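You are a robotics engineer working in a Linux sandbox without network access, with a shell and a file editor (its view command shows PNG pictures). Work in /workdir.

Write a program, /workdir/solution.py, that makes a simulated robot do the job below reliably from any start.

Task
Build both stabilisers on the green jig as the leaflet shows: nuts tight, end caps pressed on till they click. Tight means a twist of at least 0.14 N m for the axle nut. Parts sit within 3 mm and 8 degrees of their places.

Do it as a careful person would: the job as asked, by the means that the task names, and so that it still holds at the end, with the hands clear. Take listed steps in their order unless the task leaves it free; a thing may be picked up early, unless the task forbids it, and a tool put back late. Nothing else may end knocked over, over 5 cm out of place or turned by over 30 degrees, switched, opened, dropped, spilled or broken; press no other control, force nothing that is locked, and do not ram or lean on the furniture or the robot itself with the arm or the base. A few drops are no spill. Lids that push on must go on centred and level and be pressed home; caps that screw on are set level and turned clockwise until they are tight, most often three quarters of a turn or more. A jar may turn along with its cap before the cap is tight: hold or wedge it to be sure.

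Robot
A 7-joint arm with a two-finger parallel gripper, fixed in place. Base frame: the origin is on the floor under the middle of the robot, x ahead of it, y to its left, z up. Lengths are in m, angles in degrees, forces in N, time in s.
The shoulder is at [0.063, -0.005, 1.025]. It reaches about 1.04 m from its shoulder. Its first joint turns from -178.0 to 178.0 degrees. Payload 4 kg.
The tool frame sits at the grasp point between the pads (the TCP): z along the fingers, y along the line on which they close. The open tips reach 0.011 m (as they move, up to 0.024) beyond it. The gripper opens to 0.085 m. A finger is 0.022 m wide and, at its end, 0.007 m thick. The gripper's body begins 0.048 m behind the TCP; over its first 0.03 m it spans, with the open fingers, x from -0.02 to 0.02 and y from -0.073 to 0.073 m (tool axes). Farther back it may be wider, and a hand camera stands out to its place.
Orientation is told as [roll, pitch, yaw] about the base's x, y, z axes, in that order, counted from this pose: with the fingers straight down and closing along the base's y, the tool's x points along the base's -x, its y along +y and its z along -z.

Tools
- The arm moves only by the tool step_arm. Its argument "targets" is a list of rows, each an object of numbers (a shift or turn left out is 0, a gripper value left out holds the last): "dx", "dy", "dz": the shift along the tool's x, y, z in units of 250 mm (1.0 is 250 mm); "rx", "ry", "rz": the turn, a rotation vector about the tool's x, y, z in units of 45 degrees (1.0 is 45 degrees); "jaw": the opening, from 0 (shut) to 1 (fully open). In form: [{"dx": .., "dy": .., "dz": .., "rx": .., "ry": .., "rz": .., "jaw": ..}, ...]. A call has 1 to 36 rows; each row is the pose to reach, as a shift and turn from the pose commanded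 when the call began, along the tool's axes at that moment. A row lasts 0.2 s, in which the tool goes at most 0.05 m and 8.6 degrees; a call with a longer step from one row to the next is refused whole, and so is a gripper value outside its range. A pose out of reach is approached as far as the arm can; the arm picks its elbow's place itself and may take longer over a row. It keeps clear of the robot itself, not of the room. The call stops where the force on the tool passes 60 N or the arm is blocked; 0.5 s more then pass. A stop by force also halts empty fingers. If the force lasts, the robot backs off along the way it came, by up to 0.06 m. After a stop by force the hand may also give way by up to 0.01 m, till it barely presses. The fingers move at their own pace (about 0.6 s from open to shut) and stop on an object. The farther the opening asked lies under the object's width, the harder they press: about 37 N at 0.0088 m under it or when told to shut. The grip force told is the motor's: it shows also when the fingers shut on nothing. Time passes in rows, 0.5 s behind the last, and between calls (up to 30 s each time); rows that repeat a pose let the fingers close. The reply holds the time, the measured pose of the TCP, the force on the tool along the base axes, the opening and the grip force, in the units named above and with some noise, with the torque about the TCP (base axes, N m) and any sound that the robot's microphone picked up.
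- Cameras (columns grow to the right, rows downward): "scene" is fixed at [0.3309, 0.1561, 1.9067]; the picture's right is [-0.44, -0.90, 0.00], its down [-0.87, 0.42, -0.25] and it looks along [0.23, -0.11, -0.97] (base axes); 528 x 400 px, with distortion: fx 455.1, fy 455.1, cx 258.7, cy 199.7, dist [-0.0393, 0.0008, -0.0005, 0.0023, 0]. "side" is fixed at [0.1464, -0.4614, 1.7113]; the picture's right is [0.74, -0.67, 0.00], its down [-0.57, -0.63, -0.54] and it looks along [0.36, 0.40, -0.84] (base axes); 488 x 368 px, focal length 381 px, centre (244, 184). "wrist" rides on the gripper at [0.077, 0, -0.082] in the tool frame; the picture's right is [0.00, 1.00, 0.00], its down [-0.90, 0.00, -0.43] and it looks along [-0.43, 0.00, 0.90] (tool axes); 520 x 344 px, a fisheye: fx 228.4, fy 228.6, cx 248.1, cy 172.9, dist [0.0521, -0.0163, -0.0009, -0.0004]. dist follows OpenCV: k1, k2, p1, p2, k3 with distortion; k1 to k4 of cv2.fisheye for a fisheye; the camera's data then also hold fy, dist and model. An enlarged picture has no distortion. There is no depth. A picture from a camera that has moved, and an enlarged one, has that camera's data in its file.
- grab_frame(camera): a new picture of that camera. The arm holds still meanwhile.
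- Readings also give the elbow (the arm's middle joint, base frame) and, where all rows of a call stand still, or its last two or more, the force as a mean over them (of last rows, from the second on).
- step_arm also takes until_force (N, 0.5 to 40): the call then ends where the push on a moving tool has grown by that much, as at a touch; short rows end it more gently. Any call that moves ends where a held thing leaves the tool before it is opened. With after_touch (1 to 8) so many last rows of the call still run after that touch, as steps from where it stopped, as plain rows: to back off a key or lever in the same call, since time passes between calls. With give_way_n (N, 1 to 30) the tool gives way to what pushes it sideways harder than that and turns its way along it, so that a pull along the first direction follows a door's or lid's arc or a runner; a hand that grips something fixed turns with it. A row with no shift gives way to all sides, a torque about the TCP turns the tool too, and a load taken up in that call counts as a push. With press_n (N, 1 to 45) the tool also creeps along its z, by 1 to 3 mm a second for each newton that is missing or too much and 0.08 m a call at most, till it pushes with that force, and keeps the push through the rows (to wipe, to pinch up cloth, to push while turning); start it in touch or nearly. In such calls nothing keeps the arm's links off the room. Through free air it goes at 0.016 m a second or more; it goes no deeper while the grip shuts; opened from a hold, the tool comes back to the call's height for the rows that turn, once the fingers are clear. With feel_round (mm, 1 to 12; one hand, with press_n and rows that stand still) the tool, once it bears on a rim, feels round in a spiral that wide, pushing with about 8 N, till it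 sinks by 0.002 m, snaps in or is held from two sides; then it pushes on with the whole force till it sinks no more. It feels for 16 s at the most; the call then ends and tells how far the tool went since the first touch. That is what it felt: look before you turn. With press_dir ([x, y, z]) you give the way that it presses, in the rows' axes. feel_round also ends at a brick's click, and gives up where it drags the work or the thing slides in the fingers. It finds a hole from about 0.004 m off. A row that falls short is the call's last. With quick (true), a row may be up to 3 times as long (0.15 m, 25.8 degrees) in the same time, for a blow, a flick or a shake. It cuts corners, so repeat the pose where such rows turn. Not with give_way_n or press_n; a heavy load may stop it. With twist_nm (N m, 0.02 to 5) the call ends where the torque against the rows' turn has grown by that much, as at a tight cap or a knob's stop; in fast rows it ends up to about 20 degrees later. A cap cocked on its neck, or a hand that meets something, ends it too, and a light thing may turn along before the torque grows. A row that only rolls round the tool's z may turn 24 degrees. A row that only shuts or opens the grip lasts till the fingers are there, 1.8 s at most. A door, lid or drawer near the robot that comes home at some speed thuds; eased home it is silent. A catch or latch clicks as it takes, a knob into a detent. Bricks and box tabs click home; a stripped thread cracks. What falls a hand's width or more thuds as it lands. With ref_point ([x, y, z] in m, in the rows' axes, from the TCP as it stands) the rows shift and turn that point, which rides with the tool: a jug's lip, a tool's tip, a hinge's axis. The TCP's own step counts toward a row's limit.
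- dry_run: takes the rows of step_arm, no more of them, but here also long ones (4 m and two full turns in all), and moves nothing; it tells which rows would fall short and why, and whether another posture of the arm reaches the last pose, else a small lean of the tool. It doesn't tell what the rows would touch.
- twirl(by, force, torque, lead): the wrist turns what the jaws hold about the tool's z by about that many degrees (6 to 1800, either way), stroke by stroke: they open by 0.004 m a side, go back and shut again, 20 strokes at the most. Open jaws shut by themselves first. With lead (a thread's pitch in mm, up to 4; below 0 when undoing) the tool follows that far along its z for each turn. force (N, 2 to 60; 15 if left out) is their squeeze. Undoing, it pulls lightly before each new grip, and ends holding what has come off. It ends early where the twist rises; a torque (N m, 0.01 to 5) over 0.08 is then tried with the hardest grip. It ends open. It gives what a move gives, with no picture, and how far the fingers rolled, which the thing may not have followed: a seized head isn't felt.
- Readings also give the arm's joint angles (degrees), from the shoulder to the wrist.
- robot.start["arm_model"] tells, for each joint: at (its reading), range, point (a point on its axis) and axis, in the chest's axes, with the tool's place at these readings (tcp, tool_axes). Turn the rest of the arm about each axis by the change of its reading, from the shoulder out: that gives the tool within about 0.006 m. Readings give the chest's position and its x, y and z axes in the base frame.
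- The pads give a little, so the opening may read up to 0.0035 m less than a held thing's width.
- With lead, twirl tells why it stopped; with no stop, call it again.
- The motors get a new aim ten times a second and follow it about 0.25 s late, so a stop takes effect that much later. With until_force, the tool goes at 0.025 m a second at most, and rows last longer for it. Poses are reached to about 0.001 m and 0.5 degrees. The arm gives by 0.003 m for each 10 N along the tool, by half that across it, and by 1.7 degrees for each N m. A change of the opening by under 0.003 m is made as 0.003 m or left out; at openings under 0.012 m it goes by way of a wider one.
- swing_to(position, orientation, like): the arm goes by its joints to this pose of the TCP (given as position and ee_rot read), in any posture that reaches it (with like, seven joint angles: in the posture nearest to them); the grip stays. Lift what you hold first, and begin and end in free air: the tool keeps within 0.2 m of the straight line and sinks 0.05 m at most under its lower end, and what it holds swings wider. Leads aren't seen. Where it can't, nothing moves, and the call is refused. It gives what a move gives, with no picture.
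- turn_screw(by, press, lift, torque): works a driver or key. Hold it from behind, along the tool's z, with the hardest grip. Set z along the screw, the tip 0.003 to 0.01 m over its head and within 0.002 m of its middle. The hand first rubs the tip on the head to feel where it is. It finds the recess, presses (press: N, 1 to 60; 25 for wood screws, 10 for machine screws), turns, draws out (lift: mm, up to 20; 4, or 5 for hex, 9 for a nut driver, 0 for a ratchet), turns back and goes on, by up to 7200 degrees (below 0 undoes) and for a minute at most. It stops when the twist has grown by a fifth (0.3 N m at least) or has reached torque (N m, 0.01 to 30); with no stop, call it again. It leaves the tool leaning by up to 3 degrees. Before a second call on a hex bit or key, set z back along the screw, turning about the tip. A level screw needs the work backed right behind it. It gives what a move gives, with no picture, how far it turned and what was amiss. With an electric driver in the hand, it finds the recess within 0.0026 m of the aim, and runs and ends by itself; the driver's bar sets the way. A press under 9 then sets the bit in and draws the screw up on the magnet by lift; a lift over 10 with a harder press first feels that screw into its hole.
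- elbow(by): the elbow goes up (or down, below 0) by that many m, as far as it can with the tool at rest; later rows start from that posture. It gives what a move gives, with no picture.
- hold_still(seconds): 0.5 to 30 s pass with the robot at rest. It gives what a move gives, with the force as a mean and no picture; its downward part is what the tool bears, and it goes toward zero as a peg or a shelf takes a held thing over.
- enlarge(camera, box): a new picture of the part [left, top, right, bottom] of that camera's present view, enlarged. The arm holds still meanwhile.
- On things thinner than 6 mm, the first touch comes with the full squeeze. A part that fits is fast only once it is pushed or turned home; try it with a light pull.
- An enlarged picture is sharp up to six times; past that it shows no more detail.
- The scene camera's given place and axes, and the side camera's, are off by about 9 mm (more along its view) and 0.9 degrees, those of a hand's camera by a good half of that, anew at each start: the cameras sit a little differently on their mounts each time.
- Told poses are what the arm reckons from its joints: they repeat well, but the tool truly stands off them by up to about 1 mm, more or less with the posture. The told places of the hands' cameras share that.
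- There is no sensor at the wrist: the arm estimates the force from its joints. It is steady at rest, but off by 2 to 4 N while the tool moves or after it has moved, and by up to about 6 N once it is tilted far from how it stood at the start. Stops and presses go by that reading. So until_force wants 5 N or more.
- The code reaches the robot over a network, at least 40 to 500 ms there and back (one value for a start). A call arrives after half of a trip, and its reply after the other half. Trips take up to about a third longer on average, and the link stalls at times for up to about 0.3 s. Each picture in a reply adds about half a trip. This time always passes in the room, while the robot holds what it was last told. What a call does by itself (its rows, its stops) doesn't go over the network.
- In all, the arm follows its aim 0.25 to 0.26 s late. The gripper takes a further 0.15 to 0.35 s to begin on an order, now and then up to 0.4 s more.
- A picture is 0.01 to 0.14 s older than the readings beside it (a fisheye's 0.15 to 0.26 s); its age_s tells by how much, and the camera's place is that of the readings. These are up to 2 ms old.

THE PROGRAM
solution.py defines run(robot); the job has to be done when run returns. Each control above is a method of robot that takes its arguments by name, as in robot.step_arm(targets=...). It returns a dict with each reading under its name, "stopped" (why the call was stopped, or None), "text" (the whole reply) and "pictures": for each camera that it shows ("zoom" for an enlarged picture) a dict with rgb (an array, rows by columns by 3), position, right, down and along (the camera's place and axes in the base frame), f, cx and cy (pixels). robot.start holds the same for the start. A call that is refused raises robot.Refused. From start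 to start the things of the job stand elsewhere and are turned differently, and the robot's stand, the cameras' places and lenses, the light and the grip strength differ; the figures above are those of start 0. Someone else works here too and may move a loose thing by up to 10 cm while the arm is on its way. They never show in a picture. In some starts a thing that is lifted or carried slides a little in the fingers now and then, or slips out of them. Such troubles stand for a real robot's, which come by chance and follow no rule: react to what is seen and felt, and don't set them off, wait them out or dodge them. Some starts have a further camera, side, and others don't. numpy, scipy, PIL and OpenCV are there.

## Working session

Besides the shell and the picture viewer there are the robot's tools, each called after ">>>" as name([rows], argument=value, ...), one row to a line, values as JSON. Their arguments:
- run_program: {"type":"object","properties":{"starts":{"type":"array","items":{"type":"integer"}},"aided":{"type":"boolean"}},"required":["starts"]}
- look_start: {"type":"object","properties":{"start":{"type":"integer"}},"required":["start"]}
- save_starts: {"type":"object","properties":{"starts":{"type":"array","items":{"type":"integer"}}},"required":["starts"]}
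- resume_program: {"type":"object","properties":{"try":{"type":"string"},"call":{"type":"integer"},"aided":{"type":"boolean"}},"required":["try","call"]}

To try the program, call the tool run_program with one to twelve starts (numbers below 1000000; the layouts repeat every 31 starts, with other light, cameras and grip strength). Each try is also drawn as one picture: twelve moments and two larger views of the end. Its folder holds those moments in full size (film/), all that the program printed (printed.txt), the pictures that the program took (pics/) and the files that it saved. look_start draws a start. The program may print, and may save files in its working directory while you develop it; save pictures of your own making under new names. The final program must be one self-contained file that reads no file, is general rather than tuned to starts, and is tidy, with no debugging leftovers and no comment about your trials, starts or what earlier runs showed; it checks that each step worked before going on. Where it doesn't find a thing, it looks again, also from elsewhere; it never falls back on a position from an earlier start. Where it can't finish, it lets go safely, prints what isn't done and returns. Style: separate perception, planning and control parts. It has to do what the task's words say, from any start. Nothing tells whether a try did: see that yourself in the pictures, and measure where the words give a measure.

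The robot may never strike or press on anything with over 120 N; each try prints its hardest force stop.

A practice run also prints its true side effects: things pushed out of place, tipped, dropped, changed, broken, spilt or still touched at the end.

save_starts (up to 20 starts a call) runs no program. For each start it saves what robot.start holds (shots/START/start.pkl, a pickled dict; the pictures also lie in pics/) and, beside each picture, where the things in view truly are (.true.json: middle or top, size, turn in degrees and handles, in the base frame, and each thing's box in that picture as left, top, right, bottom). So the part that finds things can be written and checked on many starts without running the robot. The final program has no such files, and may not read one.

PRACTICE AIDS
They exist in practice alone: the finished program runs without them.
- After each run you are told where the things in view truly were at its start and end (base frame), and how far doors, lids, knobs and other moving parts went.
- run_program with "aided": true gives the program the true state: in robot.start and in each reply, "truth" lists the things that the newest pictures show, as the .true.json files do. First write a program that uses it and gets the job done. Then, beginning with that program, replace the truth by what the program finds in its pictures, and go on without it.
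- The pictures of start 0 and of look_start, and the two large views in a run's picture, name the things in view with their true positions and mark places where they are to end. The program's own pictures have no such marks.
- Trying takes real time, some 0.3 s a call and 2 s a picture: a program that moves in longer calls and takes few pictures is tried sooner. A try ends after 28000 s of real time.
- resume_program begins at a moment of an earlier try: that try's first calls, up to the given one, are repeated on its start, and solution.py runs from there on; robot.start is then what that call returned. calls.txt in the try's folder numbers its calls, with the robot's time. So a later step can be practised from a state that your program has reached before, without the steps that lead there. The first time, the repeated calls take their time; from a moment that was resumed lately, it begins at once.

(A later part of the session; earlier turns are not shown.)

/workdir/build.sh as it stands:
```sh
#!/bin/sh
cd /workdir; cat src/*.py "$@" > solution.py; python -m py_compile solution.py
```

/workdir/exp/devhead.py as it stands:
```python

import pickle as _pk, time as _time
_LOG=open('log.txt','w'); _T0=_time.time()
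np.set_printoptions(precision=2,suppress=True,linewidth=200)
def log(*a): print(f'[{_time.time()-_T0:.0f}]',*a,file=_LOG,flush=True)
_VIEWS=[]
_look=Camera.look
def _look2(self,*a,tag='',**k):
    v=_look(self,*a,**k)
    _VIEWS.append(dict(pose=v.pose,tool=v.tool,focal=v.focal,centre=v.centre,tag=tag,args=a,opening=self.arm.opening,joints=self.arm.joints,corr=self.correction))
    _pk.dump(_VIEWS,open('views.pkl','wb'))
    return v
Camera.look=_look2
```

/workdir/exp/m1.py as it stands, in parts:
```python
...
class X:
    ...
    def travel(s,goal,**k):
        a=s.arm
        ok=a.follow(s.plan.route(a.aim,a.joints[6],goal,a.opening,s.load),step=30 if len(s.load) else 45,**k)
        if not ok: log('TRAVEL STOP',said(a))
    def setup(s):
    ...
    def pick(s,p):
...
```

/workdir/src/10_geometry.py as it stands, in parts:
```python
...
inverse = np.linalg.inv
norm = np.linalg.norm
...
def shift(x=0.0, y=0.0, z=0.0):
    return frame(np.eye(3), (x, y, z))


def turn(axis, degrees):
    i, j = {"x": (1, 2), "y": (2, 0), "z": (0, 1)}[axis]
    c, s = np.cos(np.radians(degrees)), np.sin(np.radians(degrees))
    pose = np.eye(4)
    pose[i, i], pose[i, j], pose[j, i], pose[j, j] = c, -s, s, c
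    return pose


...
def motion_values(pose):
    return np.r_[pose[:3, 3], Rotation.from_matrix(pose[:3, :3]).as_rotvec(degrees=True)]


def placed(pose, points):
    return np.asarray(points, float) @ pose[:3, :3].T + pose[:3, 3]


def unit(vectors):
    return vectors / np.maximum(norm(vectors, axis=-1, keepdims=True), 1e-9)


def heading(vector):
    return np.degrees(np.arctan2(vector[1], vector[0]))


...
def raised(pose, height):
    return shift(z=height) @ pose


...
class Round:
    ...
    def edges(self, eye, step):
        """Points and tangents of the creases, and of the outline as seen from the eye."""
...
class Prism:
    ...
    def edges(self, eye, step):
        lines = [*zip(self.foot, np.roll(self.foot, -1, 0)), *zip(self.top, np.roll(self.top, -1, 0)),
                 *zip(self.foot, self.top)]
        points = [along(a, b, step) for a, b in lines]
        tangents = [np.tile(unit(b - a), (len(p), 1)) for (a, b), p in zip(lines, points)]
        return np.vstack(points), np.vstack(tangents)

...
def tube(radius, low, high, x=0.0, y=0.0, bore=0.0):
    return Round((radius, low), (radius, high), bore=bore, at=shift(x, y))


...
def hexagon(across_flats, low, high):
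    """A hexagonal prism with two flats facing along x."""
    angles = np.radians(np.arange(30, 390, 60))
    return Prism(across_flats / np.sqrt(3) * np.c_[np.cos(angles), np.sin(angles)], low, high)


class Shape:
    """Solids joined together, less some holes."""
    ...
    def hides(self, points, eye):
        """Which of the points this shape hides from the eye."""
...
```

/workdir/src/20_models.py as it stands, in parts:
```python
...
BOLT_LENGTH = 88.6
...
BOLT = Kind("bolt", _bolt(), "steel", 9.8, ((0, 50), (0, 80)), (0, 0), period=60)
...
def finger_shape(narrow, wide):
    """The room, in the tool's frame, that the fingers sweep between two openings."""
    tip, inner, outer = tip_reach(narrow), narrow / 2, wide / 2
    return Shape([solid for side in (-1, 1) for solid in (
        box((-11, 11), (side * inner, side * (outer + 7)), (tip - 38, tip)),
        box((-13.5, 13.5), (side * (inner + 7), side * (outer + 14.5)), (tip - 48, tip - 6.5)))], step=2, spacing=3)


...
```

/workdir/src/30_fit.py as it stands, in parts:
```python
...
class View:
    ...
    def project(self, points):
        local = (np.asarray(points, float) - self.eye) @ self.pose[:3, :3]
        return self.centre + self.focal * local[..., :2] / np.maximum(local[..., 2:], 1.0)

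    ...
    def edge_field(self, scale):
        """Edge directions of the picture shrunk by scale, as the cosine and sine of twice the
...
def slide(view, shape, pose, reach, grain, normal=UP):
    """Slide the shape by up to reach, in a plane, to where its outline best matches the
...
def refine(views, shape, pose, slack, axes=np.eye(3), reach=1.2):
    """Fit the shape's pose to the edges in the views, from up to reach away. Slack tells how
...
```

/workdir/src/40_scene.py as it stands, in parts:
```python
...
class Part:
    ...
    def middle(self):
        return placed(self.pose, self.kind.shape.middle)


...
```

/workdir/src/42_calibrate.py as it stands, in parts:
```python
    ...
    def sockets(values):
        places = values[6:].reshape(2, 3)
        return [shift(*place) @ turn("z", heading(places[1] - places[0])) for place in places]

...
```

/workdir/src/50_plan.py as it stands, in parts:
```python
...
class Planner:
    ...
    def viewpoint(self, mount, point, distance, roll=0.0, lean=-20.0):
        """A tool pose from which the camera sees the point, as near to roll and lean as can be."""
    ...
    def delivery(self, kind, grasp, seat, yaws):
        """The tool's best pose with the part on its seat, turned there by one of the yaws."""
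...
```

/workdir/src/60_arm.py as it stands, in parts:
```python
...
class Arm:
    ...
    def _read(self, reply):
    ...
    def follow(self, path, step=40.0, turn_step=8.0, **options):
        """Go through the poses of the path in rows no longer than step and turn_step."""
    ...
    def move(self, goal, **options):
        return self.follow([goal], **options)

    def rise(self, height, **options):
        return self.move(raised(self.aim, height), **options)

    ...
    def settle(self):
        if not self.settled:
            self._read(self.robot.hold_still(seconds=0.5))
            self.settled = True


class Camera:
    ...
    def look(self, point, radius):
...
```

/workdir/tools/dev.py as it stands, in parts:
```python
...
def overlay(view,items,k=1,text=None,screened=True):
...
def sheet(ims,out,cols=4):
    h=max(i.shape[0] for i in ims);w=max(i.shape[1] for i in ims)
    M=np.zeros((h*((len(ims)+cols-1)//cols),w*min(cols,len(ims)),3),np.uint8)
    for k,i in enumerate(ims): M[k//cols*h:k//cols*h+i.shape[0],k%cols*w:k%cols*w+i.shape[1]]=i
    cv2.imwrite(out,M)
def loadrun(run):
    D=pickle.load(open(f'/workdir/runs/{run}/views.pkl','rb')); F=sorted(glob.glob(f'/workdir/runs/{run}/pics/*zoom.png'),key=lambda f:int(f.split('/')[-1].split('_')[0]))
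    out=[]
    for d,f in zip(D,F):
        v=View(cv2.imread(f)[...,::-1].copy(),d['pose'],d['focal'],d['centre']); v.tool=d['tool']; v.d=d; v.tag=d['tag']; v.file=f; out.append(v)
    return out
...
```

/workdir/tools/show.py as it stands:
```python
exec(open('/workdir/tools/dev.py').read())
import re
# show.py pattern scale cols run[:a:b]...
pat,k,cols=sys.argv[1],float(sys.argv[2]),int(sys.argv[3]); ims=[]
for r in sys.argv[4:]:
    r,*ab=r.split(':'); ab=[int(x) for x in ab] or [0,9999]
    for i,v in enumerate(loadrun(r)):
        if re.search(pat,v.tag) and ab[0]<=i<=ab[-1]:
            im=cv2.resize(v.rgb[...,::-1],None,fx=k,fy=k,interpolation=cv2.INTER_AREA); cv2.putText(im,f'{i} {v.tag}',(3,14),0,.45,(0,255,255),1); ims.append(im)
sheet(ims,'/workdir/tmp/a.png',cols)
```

View /workdir/tmp/a.png

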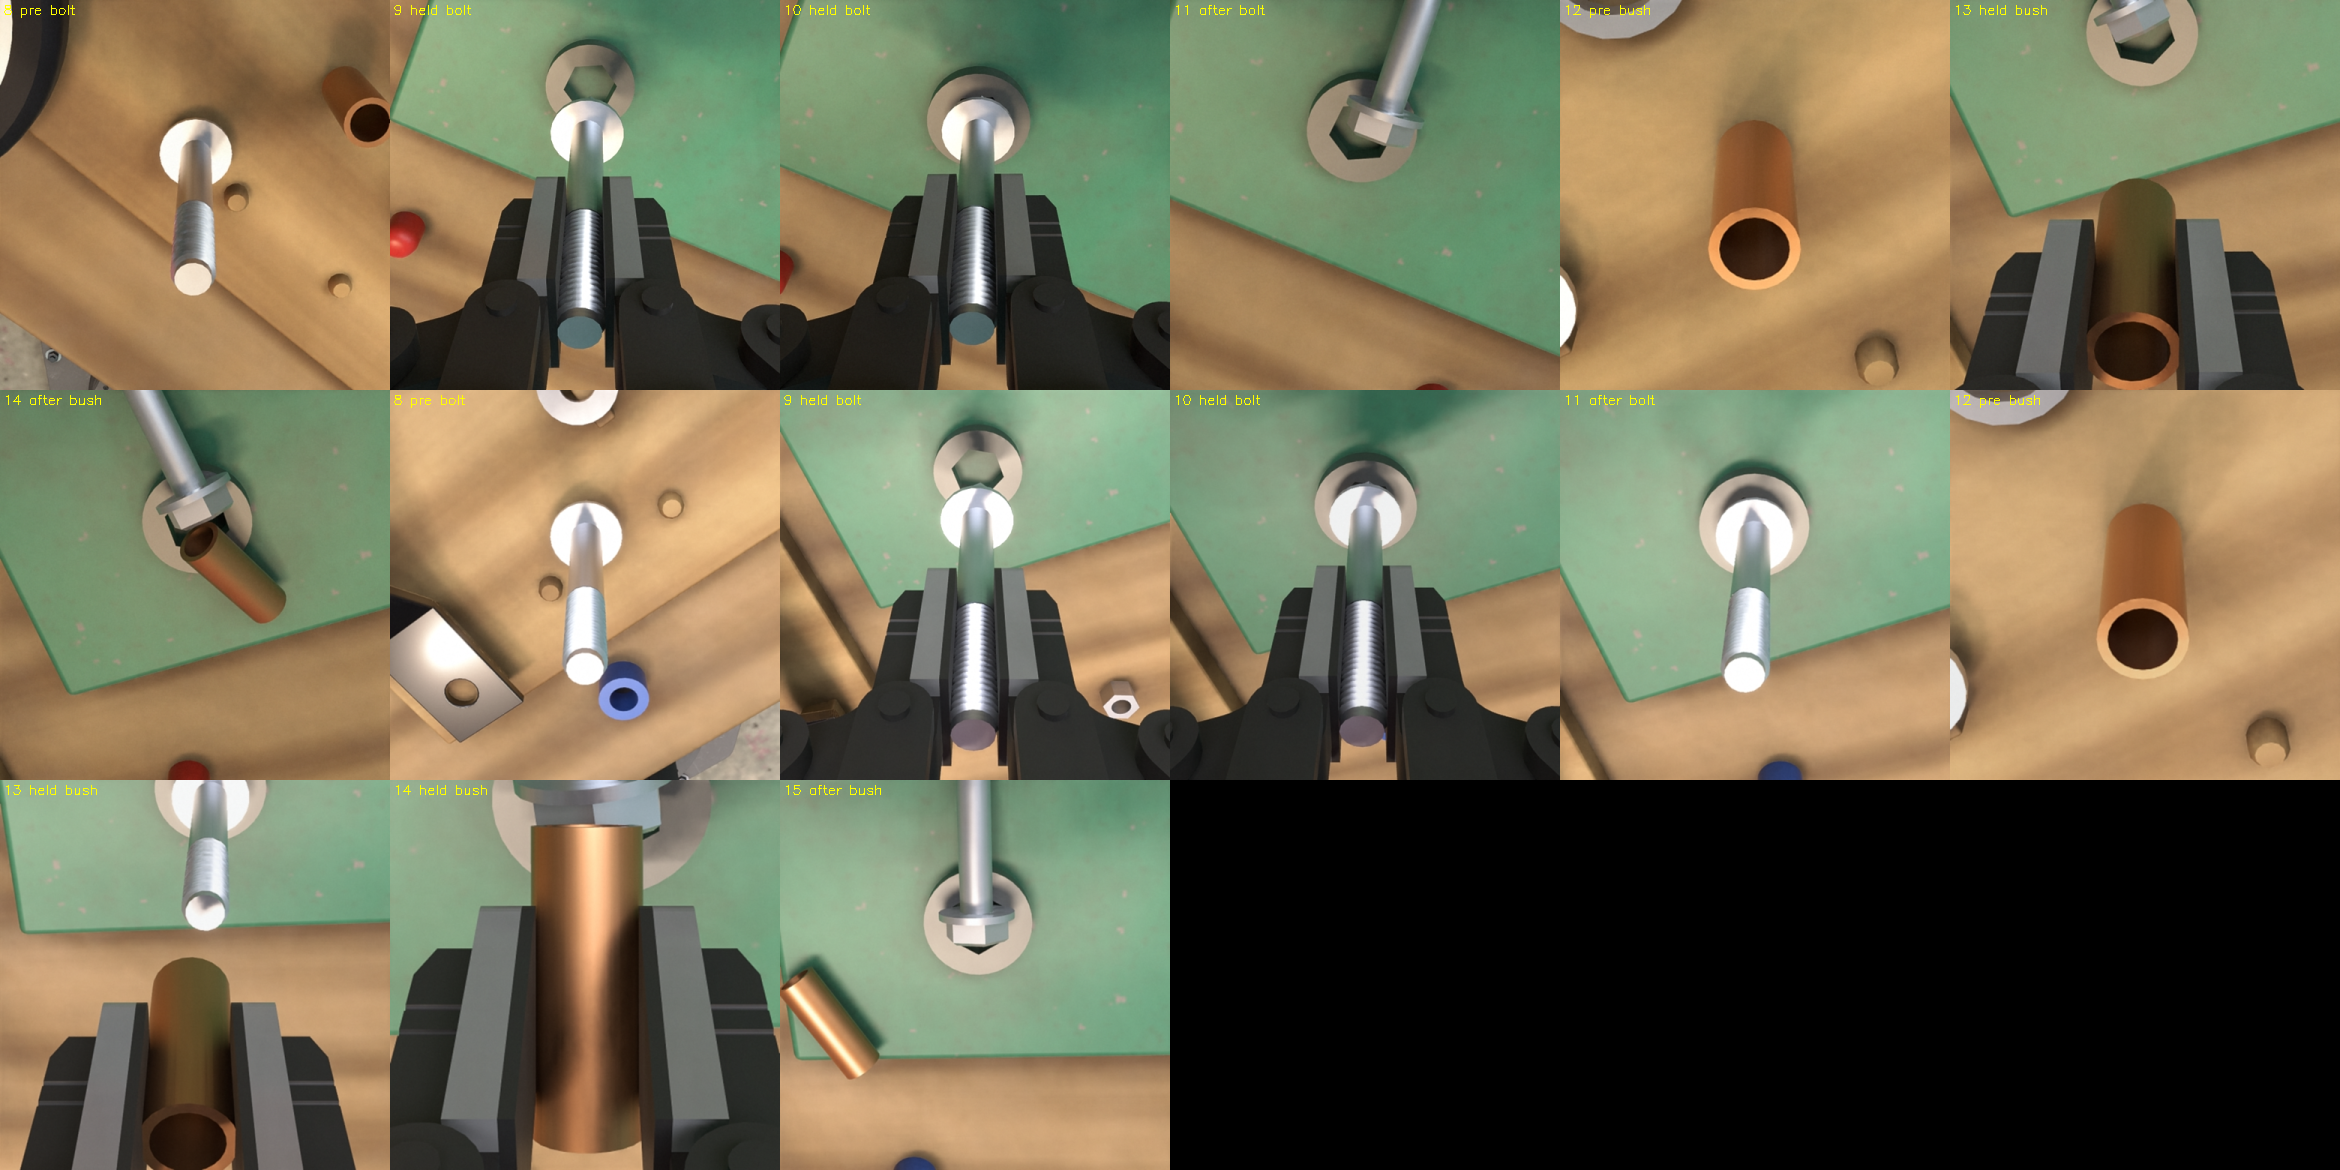

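```bash
cd /workdir && sed '/^def run(robot)/,$d' exp/m1.py > exp/mlib.py && cat > exp/m2.py <<'E'
def run(robot):
    x=X(robot); x.setup(); sc=x.scene; a=x.arm; x.tips=[raised(S,BOLT_LENGTH) for S in sc.sockets]
    p=min([p for p in sc.loose if p.kind is BOLT],key=lambda p:norm(p.middle[:2]-[60,0]))
    for roll,lean in ((0,15),(60,25)):
        x.travel(x.plan.viewpoint(x.cam.mount,p.pose[:3,3],230,roll,lean)); x.cam.look(p.pose[:3,3],15,tag='oblique')
    g=x.pick(p); x.cam.look((a.pose@g.part)[:3,3],15,tag='head')
    S=sc.sockets[0]; tool=x.plan.delivery(BOLT,g,S,range(0,360,60))
    x.travel(raised(tool,50)); x.cam.look((a.pose@g.part)[:3,3],15,tag='head')
    a.move(raised(tool,20)); x.cam.look((a.pose@g.part)[:3,3],15,tag='head')
    def err(tag,ref=None):
        e=motion_values(inverse(a.aim if ref is None else ref)@a.pose); log(tag,e,a.joints[2]); return e
    a.move(raised(tool,90)); err('up')
    for i in range(3): a.settled=False; a.settle(); err(' hold')
    for i in range(5): a.rise(-4); err('d4')
    for i in range(4): a.rise(-4,until_force=6); err('d4 uf')
    for i in range(4): a.rise(-4,step=1); err('d4 slow')
    for i in range(8): a.rise(-1); err('d1')
    for i in range(4):
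        a.follow([raised(a.aim,10),a.aim],step=5); err('updown')
    for d in ((1,0),(0,1),(-1,0),(0,-1)):
        for i in range(4):
            a.follow([raised(a.aim,10)@shift(.3*d[0],.3*d[1]),a.aim@shift(.3*d[0],.3*d[1])],step=5); err(f'updown {d}')
    for i in range(4): a.move(a.aim); err('same')
    for i in range(2): a._read(robot.hold_still(seconds=3)); err('hold3')
E
./build.sh exp/devhead.py exp/mlib.py exp/m2.py
```

```text
(no output)
```

>>> run_program(starts=[3,9,12], aided=true)

```text
start 3: the program ran to its end; ended at 123 s after 94 calls; force stops 0; side effects: st bolt0 is still touched; picture: runs/009_start3/film.png
truly, at the start (base frame, m): stabiliser jig middle [0.456, 0.484, 0.818], turned -45.0 degrees; axle bolt middle [0.067, 0.644, 0.796], turned 57.0 degrees; brass bush middle [0.115, 0.66, 0.771], turned -46.0 degrees; stabiliser wheel middle [-0.024, 0.697, 0.77], turned -118.0 degrees; wide washer middle [0.188, 0.658, 0.762], turned -46.0 degrees; wide washer middle [0.152, 0.623, 0.762], turned -46.0 degrees; spacer middle [0.198, 0.605, 0.758], turned 54.0 degrees; cranked bracket middle [0.225, 0.561, 0.796], turned -46.0 degrees; axle bolt middle [0.755, 0.03, 0.784], turned -66.0 degrees; brass bush middle [0.627, 0.171, 0.771], turned -43.0 degrees; stabiliser wheel middle [0.636, 0.054, 0.77], turned 41.0 degrees; wide washer middle [0.624, 0.243, 0.762], turned -43.0 degrees; wide washer middle [0.59, 0.207, 0.762], turned -43.0 degrees; spacer middle [0.452, 0.164, 0.746], turned 12.0 degrees; cranked bracket middle [0.527, 0.278, 0.796], turned -43.0 degrees; axle nut middle [0.135, 0.468, 0.745], turned -4.0 degrees
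truly, at the end (base frame, m): stabiliser jig middle [0.456, 0.484, 0.818], turned -45.0 degrees; axle bolt middle [0.372, 0.503, 0.837], turned 30.0 degrees; brass bush middle [0.115, 0.66, 0.771], turned -46.0 degrees; stabiliser wheel middle [-0.024, 0.697, 0.77], turned -118.0 degrees; wide washer middle [0.188, 0.658, 0.762], turned -46.0 degrees; wide washer middle [0.152, 0.623, 0.762], turned -46.0 degrees; spacer middle [0.198, 0.605, 0.758], turned 54.0 degrees; cranked bracket middle [0.225, 0.561, 0.796], turned -46.0 degrees; axle bolt middle [0.755, 0.03, 0.784], turned -66.0 degrees; brass bush middle [0.627, 0.171, 0.771], turned -43.0 degrees; stabiliser wheel middle [0.636, 0.054, 0.77], turned 41.0 degrees; wide washer middle [0.624, 0.243, 0.762], turned -43.0 degrees; wide washer middle [0.59, 0.207, 0.762], turned -43.0 degrees; spacer middle [0.452, 0.164, 0.746], turned 12.0 degrees; cranked bracket middle [0.527, 0.278, 0.796], turned -43.0 degrees; axle nut middle [0.135, 0.468, 0.745], turned -4.0 degrees

start 9: the program ran to its end; ended at 149 s after 94 calls; force stops 0; side effects: st bolt1 is still touched; picture: runs/009_start9/film.png
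truly, at the start (base frame, m): stabiliser jig middle [0.456, 0.414, 0.818], turned -45.0 degrees; axle bolt middle [0.238, 0.602, 0.784], turned 166.0 degrees; brass bush middle [0.126, 0.574, 0.771], turned -45.0 degrees; stabiliser wheel middle [0.05, 0.674, 0.77], turned 50.0 degrees; wide washer middle [0.198, 0.573, 0.762], turned -45.0 degrees; wide washer middle [0.163, 0.537, 0.762], turned -45.0 degrees; spacer middle [0.265, 0.368, 0.746], turned 103.0 degrees; cranked bracket middle [0.236, 0.477, 0.796], turned -45.0 degrees; axle bolt middle [0.532, 0.111, 0.796], turned -142.0 degrees; brass bush middle [0.617, 0.083, 0.771], turned -45.0 degrees; stabiliser wheel middle [0.658, -0.023, 0.77], turned -166.0 degrees; wide washer middle [0.615, 0.156, 0.762], turned -45.0 degrees; wide washer middle [0.58, 0.12, 0.762], turned -45.0 degrees; spacer middle [0.466, 0.088, 0.746], turned 6.0 degrees; cranked bracket middle [0.519, 0.194, 0.796], turned -45.0 degrees; axle nut middle [0.272, 0.3, 0.745], turned -37.0 degrees
truly, at the end (base frame, m): stabiliser jig middle [0.456, 0.414, 0.818], turned -45.0 degrees; axle bolt middle [0.238, 0.602, 0.784], turned 166.0 degrees; brass bush middle [0.126, 0.574, 0.771], turned -45.0 degrees; stabiliser wheel middle [0.05, 0.674, 0.77], turned 50.0 degrees; wide washer middle [0.198, 0.573, 0.762], turned -45.0 degrees; wide washer middle [0.163, 0.537, 0.762], turned -45.0 degrees; spacer middle [0.265, 0.368, 0.746], turned 103.0 degrees; cranked bracket middle [0.236, 0.477, 0.796], turned -45.0 degrees; axle bolt middle [0.372, 0.431, 0.836], turned -110.0 degrees; brass bush middle [0.617, 0.083, 0.771], turned -45.0 degrees; stabiliser wheel middle [0.658, -0.023, 0.77], turned -166.0 degrees; wide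 washer middle [0.615, 0.156, 0.762], turned -45.0 degrees; wide washer middle [0.58, 0.12, 0.762], turned -45.0 degrees; spacer middle [0.466, 0.088, 0.746], turned 6.0 degrees; cranked bracket middle [0.519, 0.194, 0.796], turned -45.0 degrees; axle nut middle [0.272, 0.3, 0.745], turned -37.0 degrees

start 12: the program ran to its end; ended at 129 s after 105 calls; force stops 0; side effects: st bolt1 is still touched; picture: runs/009_start12/film.png
truly, at the start (base frame, m): stabiliser jig middle [0.421, 0.449, 0.818], turned -45.0 degrees; axle bolt middle [0.086, 0.46, 0.784], turned -105.0 degrees; brass bush middle [0.091, 0.61, 0.771], turned -45.0 degrees; stabiliser wheel middle [-0.063, 0.66, 0.77], turned -2.0 degrees; wide washer middle [0.163, 0.608, 0.762], turned -45.0 degrees; wide washer middle [0.127, 0.573, 0.762], turned -45.0 degrees; spacer middle [0.168, 0.547, 0.758], turned 150.0 degrees; cranked bracket middle [0.201, 0.512, 0.796], turned -45.0 degrees; axle bolt middle [0.378, 0.204, 0.784], turned -72.0 degrees; brass bush middle [0.581, 0.119, 0.771], turned -45.0 degrees; stabiliser wheel middle [0.677, -0.024, 0.768], turned -144.0 degrees; wide washer middle [0.58, 0.191, 0.762], turned -45.0 degrees; wide washer middle [0.544, 0.156, 0.762], turned -45.0 degrees; spacer middle [0.481, 0.167, 0.758], turned -15.0 degrees; cranked bracket middle [0.484, 0.229, 0.796], turned -45.0 degrees; axle nut middle [0.251, 0.406, 0.745], turned -164.0 degrees
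truly, at the end (base frame, m): stabiliser jig middle [0.421, 0.449, 0.818], turned -45.0 degrees; axle bolt middle [0.086, 0.46, 0.784], turned -105.0 degrees; brass bush middle [0.091, 0.61, 0.771], turned -45.0 degrees; stabiliser wheel middle [-0.063, 0.66, 0.77], turned -2.0 degrees; wide washer middle [0.163, 0.608, 0.762], turned -45.0 degrees; wide washer middle [0.127, 0.573, 0.762], turned -45.0 degrees; spacer middle [0.168, 0.547, 0.758], turned 150.0 degrees; cranked bracket middle [0.201, 0.512, 0.796], turned -45.0 degrees; axle bolt middle [0.337, 0.467, 0.835], turned -42.0 degrees; brass bush middle [0.581, 0.119, 0.771], turned -45.0 degrees; stabiliser wheel middle [0.677, -0.024, 0.768], turned -144.0 degrees; wide washer middle [0.58, 0.191, 0.762], turned -45.0 degrees; wide washer middle [0.544, 0.156, 0.762], turned -45.0 degrees; spacer middle [0.481, 0.167, 0.758], turned -15.0 degrees; cranked bracket middle [0.484, 0.229, 0.796], turned -45.0 degrees; axle nut middle [0.251, 0.406, 0.745], turned -164.0 degrees
```

```bash
cd /workdir && paste <(tail -n +14 runs/009_start3/log.txt | cut -d' ' -f2-) <(tail -n +14 runs/009_start9/log.txt | sed 's/^[^]]*][^[]*//') | tr -s ' '; python tools/show.py 'oblique|head' 0.75 5 009_start3 009_start9 009_start12
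```

```text
up [-0.75 0.42 0.55 0.1 0. 0.13] 35.6	[ 0.31 -0.07 0.08 0. -0.1 0.22] 11.5
 hold [-0.39 0.45 -0.15 0.2 0. 0.13] 35.6	[ 0.59 -0.04 0.18 0. -0.1 0.22] 11.4
 hold [-0.34 0.53 -0.05 0.2 0. 0.13] 35.6	[ 0.59 -0.04 0.18 0. -0.1 0.22] 11.4
 hold [-0.34 0.53 -0.05 0.2 0. 0.13] 35.6	[ 0.59 -0.04 0.18 0. -0.1 0.22] 11.4
d4 [-0.26 0.49 0.95 0.2 0. 0.03] 35.4	[ 0.4 -0.27 0.08 0. -0.1 0.22] 11.4
d4 [-0.88 -0.43 0.55 0.2 0. 0.03] 35.3	[ 1.02 -0.13 0.58 0. -0.1 0.22] 11.3
d4 [-0.32 -0.05 0.85 0.2 0. 0.03] 35.1	[ 0.56 -0.4 -0.12 0. -0.1 0.22] 11.2
d4 [-0.05 0.03 0.45 0.2 0. 0.03] 35.0	[ 0.29 0.07 0.18 0. -0.1 0.22] 11.2
d4 [0.44 0.1 0.35 0.2 0. 0.03] 34.8	[ 0.66 -0.1 -0.12 0. -0.1 0.22] 11.1
d4 uf [-0.09 0.16 0.35 0.2 0. 0.03] 34.7	[ 0.51 0.02 -0.02 0. -0.1 0.22] 11.0
d4 uf [ 0.07 -0.16 0.25 0.2 0. 0.03] 34.6	[ 0.31 -0.07 -0.02 0. -0.1 0.22] 11.0
d4 uf [-0.15 -0.15 0.35 0.2 0. 0.03] 34.4	[ 0.87 -0.01 0.18 0. -0.1 0.22] 10.9
d4 uf [-0.32 -0.05 0.15 0.2 0. 0.03] 34.3	[-0.13 0.03 0.58 0. -0.1 0.22] 10.8
d4 slow [-0.2 -0.23 0.65 0.2 0. 0.03] 34.1	[-0.21 0.09 -0.12 0. -0.1 0.22] 10.8
d4 slow [ 0.04 -0.02 0.55 0.2 0. 0.03] 34.0	[ 0.23 -0.01 -0.02 0. -0.1 0.22] 10.7
d4 slow [-0.1 -0.06 0.05 0.2 0. 0.03] 33.8	[ 0.62 0.32 0.28 0. -0.1 0.22] 10.6
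d4 slow [-0.05 0.03 0.35 0.2 0. 0.03] 33.7	[ 0.06 0.26 -0.02 0. -0.1 0.22] 10.5
d1 [-0.32 -0.05 -0.15 0.2 0. 0.03] 33.7	[ 0.09 -0.02 0.08 0. -0.1 0.22] 10.5
d1 [-0.28 -0.19 0.35 0.2 0. 0.03] 33.6	[-0.01 0.18 0.38 0. -0.1 0.22] 10.5
d1 [-0.24 -0.1 0.85 0.2 0. 0.03] 33.5	[ 0.09 -0.02 0.48 0. -0.1 0.22] 10.5
d1 [-0.32 -0.05 0.05 0.2 0. 0.03] 33.5	[ 0.09 -0.02 -0.62 0. -0.1 0.22] 10.5
d1 [-0.42 -0.22 0.35 0.2 0. 0.03] 33.5	[ 0.57 0.1 -0.02 0. -0.1 0.22] 10.4
d1 [ 0.03 -0.24 0.55 0.2 0. 0.03] 33.4	[ 0.21 0.13 0.38 0. -0.1 0.22] 10.4
d1 [-0.06 -0.19 -0.15 0.2 0. 0.03] 33.4	[ 0.43 0.09 0.58 0. -0.1 0.22] 10.4
d1 [-0.39 -0.58 0.45 0.2 0. 0.03] 33.4	[ 0.29 0.07 -0.52 0. -0.1 0.22] 10.4
updown [ 0.02 -0.47 0.45 0.2 0. 0.13] 33.1	[ 0.18 -0.22 0.08 0. -0.1 0.22] 10.3
updown [0.13 0.16 0.95 0.2 0. 0.03] 34.4	[ 0.27 -0.43 0.58 0. -0.1 0.22] 11.8
updown [0.18 0.24 0.55 0.1 0. 0.03] 34.2	[ 0.06 -0.38 0.68 0. -0.1 0.22] 11.6
updown [-0.09 0.16 0.95 0.2 0. 0.13] 33.9	[ 0.2 -0.37 0.08 0. -0.1 0.22] 11.5
updown (1, 0) [-0.02 0.42 0.65 0.2 0. 0.03] 33.7	[ 0.63 -0.57 -0.42 0. -0.1 0.22] 11.4
updown (1, 0) [-0.03 -0.09 0.75 0.2 0. 0.03] 33.4	[ 0.61 -0.54 -0.22 0. -0.1 0.22] 11.3
updown (1, 0) [-0.24 -0.14 0.25 0.2 0. 0.13] 33.2	[ 0.73 -0.49 0.08 0. -0. 0.22] 11.1
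updown (1, 0) [-0.15 0.56 0.55 0.1 0. 0.03] 34.6	[ 0.53 -0.05 0.08 0. -0.1 0.22] 11.0
updown (0, 1) [-0.03 0.08 0.75 0.1 0. 0.13] 34.4	[ 0.79 -0.18 -0.02 0. -0. 0.22] 10.9
updown (0, 1) [-0.59 0.21 0.95 0.2 0. 0.13] 34.1	[ 0.35 -0.39 0.28 0. -0.1 0.22] 10.8
updown (0, 1) [-0.23 -0.06 -0.45 0.2 0. 0.03] 33.9	[ 0.56 0.05 0.18 0. -0.1 0.22] 10.7
updown (0, 1) [-0.22 -0.14 0.05 0.2 0. 0.13] 33.6	[ 0.67 0.04 -0.32 0. -0.1 0.22] 10.6
updown (-1, 0) [ 0.22 0.12 -0.25 0.2 0. 0.13] 33.4	[ 0.97 0.04 -0.52 0. -0. 0.22] 10.4
updown (-1, 0) [ 0.12 0.23 -0.65 0.2 0. 0.13] 33.2	[ 0.66 -0.24 0.68 0. -0.1 0.22] 10.3
updown (-1, 0) [ 0.37 0.14 -0.65 0.2 0. 0.03] 34.5	[ 0.33 -0.38 0.48 0. -0.1 0.22] 10.2
updown (-1, 0) [ 0.14 0.21 -0.25 0.1 0. 0.03] 34.2	[ 0.96 -0.77 0.58 0. -0.1 0.22] 11.7
updown (0, -1) [ 0.39 0.14 -0.75 0.2 0. 0.03] 34.0	[ 0.95 -0.33 0.08 0.1 0. 0.22] 11.6
updown (0, -1) [-0.11 0.15 -0.45 0.2 0. 0.13] 33.8	[ 0.59 0. 0.28 0. -0.1 0.22] 11.4
updown (0, -1) [0.05 0.13 0.05 0.2 0. 0.03] 33.5	[ 0.66 -0.4 0.18 0. -0.1 0.22] 11.3
updown (0, -1) [ 0.22 0.11 -0.05 0.2 0. 0.03] 33.3	[ 0.43 0.09 -0.02 0. -0.1 0.22] 11.2
same [ 0.26 -0.03 -0.45 0.2 0. 0.03] 33.3	[ 0.43 0.09 0.18 0. -0.1 0.22] 11.2
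same [ 0.26 -0.03 -0.35 0.2 0. 0.03] 33.3	[ 0.49 0.17 0.18 0. -0.1 0.22] 11.2
same [ 0.26 -0.03 -0.25 0.2 0. 0.03] 33.3	[ 0.43 0.09 0.18 0. -0.1 0.22] 11.2
same [ 0.26 -0.03 -0.35 0.2 0. 0.03] 33.3	[ 0.49 0.17 0.18 0. -0.1 0.22] 11.2
hold3 [ 0.26 -0.03 -0.35 0.2 0. 0.03] 33.3	[ 0.49 0.17 0.18 0. -0.1 0.22] 11.2
hold3 [ 0.26 -0.03 -0.35 0.2 0. 0.03] 33.3	[ 0.49 0.17 0.18 0. -0.1 0.22] 11.2
```

View /workdir/tmp/a.png

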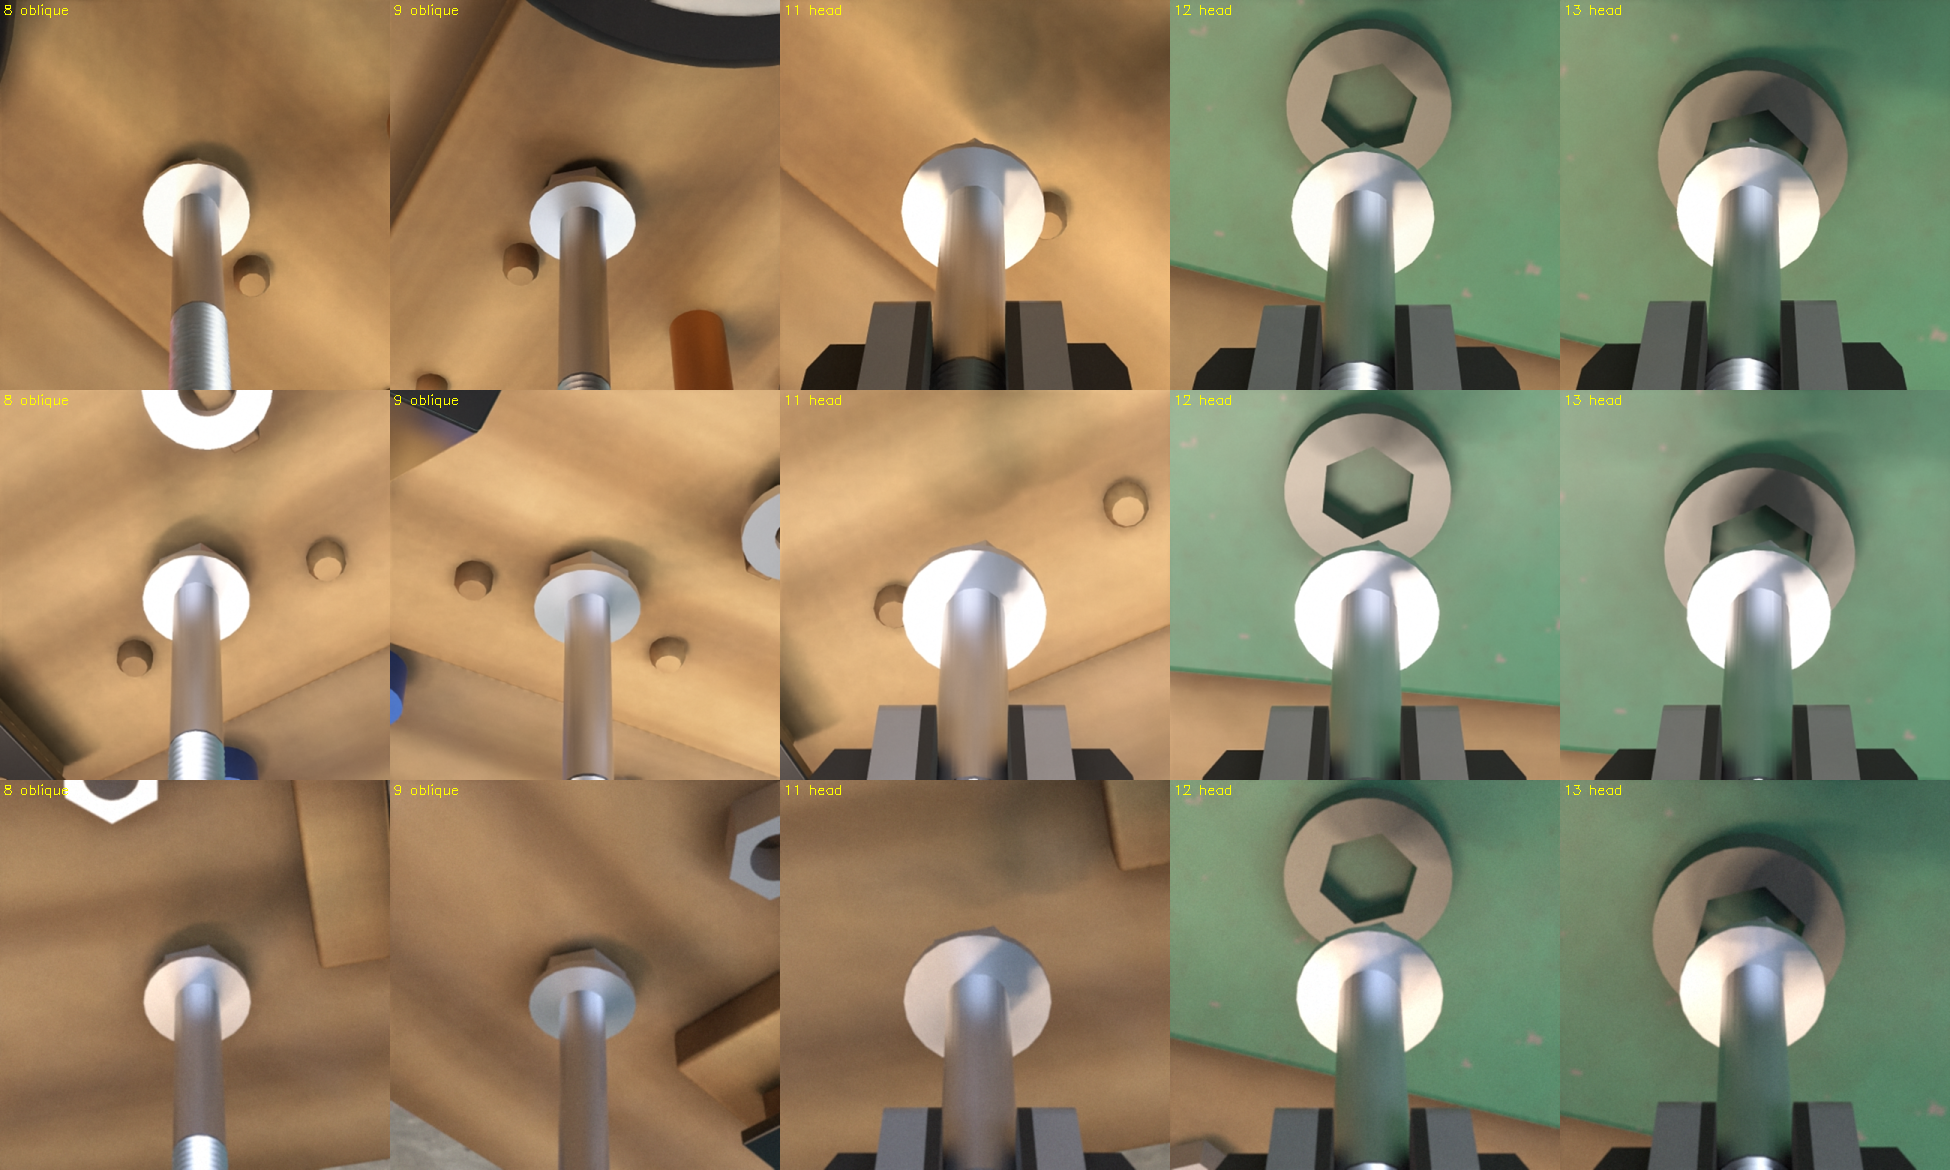

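```bash
cd /workdir && cat > tmp/t.py <<'E'
exec(open('/workdir/tools/dev.py').read())
def head(af,hh,fr,ft,sr): return Shape([hexagon(af,0,hh),tube(fr,hh,ft),tube(sr,ft-.5,100)],step=.3)
HEAD=head(17,7.2,11.5,8.6,4.9)
def hexyaw(v,P):
    out=[]
    for y in np.arange(-30,30,1.):
        Q=P@turn('z',y); eye=placed(inverse(Q),v.eye)
        pts,tan=HEAD.solids[0].edges(eye,.25); k=~FL.hides(pts,eye); pts,tan=pts[k],tan[k]
        if len(pts)==0: out.append(0); continue
        px=v.project(placed(Q,pts)); n=unit(v.project(placed(Q,pts+.1*tan))-px)@[[0,-1],[1,0]]
        f=v.edge_field(1); g=px[:,None]+np.arange(-1,2)[:,None]*n[:,None]; g=g.astype('f4')
        e=cv2.remap(f,g[...,0],g[...,1],cv2.INTER_LINEAR); d=np.c_[n[:,0]**2-n[:,1]**2,2*n.prod(1)]
        out.append((e*d[:,None]).sum(-1).mean(1).sum()/np.sqrt(len(pts)+5))
    return np.array(out)
FL=Shape([hexagon(17,0,7.2),tube(11.8,7.2,8.6)])
ims=[]
for s,c,y0,c1,y1 in ((3,(67,644,752),57,0,30),(9,(532,111,752),-142,0,-110),(12,(378,204,740),-72,0,-42)):
    V=loadrun(f'009_start{s}')
    for v in V:
        if v.tag=='oblique': P=shift(*c)@turn('z',y0)
        elif v.tag=='head':
            v.screens=[(finger_shape(10,10),v.tool)]
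            P=shift(*placed(v.tool,[0,0,74.6]))@turn('z',y1+heading(v.tool[:3,0])-heading(V[-1].tool[:3,0]))
        else: continue
        m,Q=slide(v,BOLT.shape,P,4,.3); q,Q=refine([v],BOLT.shape,Q,[2,2,.1,.3,.3,0])
        r=hexyaw(v,Q); i=r.argmax(); print(s,v.tag,q.round(2),(Q-P)[:3,3],i-30,r.max().round(2),np.roll(r,-i)[6:-6].max().round(2))
        Q=Q@turn('z',i-30); im=overlay(v,[(BOLT.shape,Q)],2); u=(2*v.project(Q[:3,3])).astype(int); ims.append(im[u[1]-180:u[1]+120,u[0]-200:u[0]+200])
sheet(ims,'tmp/a.png',5)
E
python tmp/t.py
```

```text
3 oblique 0.79 [ 0.17 -0.56 -0.03] 0 0.43 0.23
3 oblique 0.71 [ 0.12 -0.55 -0.07] 0 3.67 2.53
3 head 0.69 [-0.    0.39 -0.01] -30 0.28 0.27
3 head 0.73 [ 0.14  0.46 -0.08] 0 0.67 0.4
3 head 0.69 [ 0.13  0.42 -0.06] 0 0.9 0.24
9 oblique 0.75 [ 1.46 -0.07 -0.05] 0 3.82 2.19
9 oblique 0.68 [ 1.23  0.13 -0.06] 0 4.12 2.65
9 head 0.62 [-0.84 -0.53  0.03] 0 2.32 1.74
9 head 0.58 [-0.44 -0.99  0.07] 0 2.27 0.83
9 head 0.57 [-0.44 -0.9   0.03] 0 1.73 0.91
12 oblique 0.64 [-0.8  -0.89  0.01] 0 4.78 2.95
12 oblique 0.62 [-0.44 -1.06 -0.04] 0 4.44 3.18
12 head 0.56 [ 0.4  -0.2   0.08] -2 2.04 1.66
12 head 0.64 [ 0.74  0.59 -0.12] 0 2.29 1.14
12 head 0.62 [ 0.73  0.6  -0.14] 0 1.8 0.78
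```

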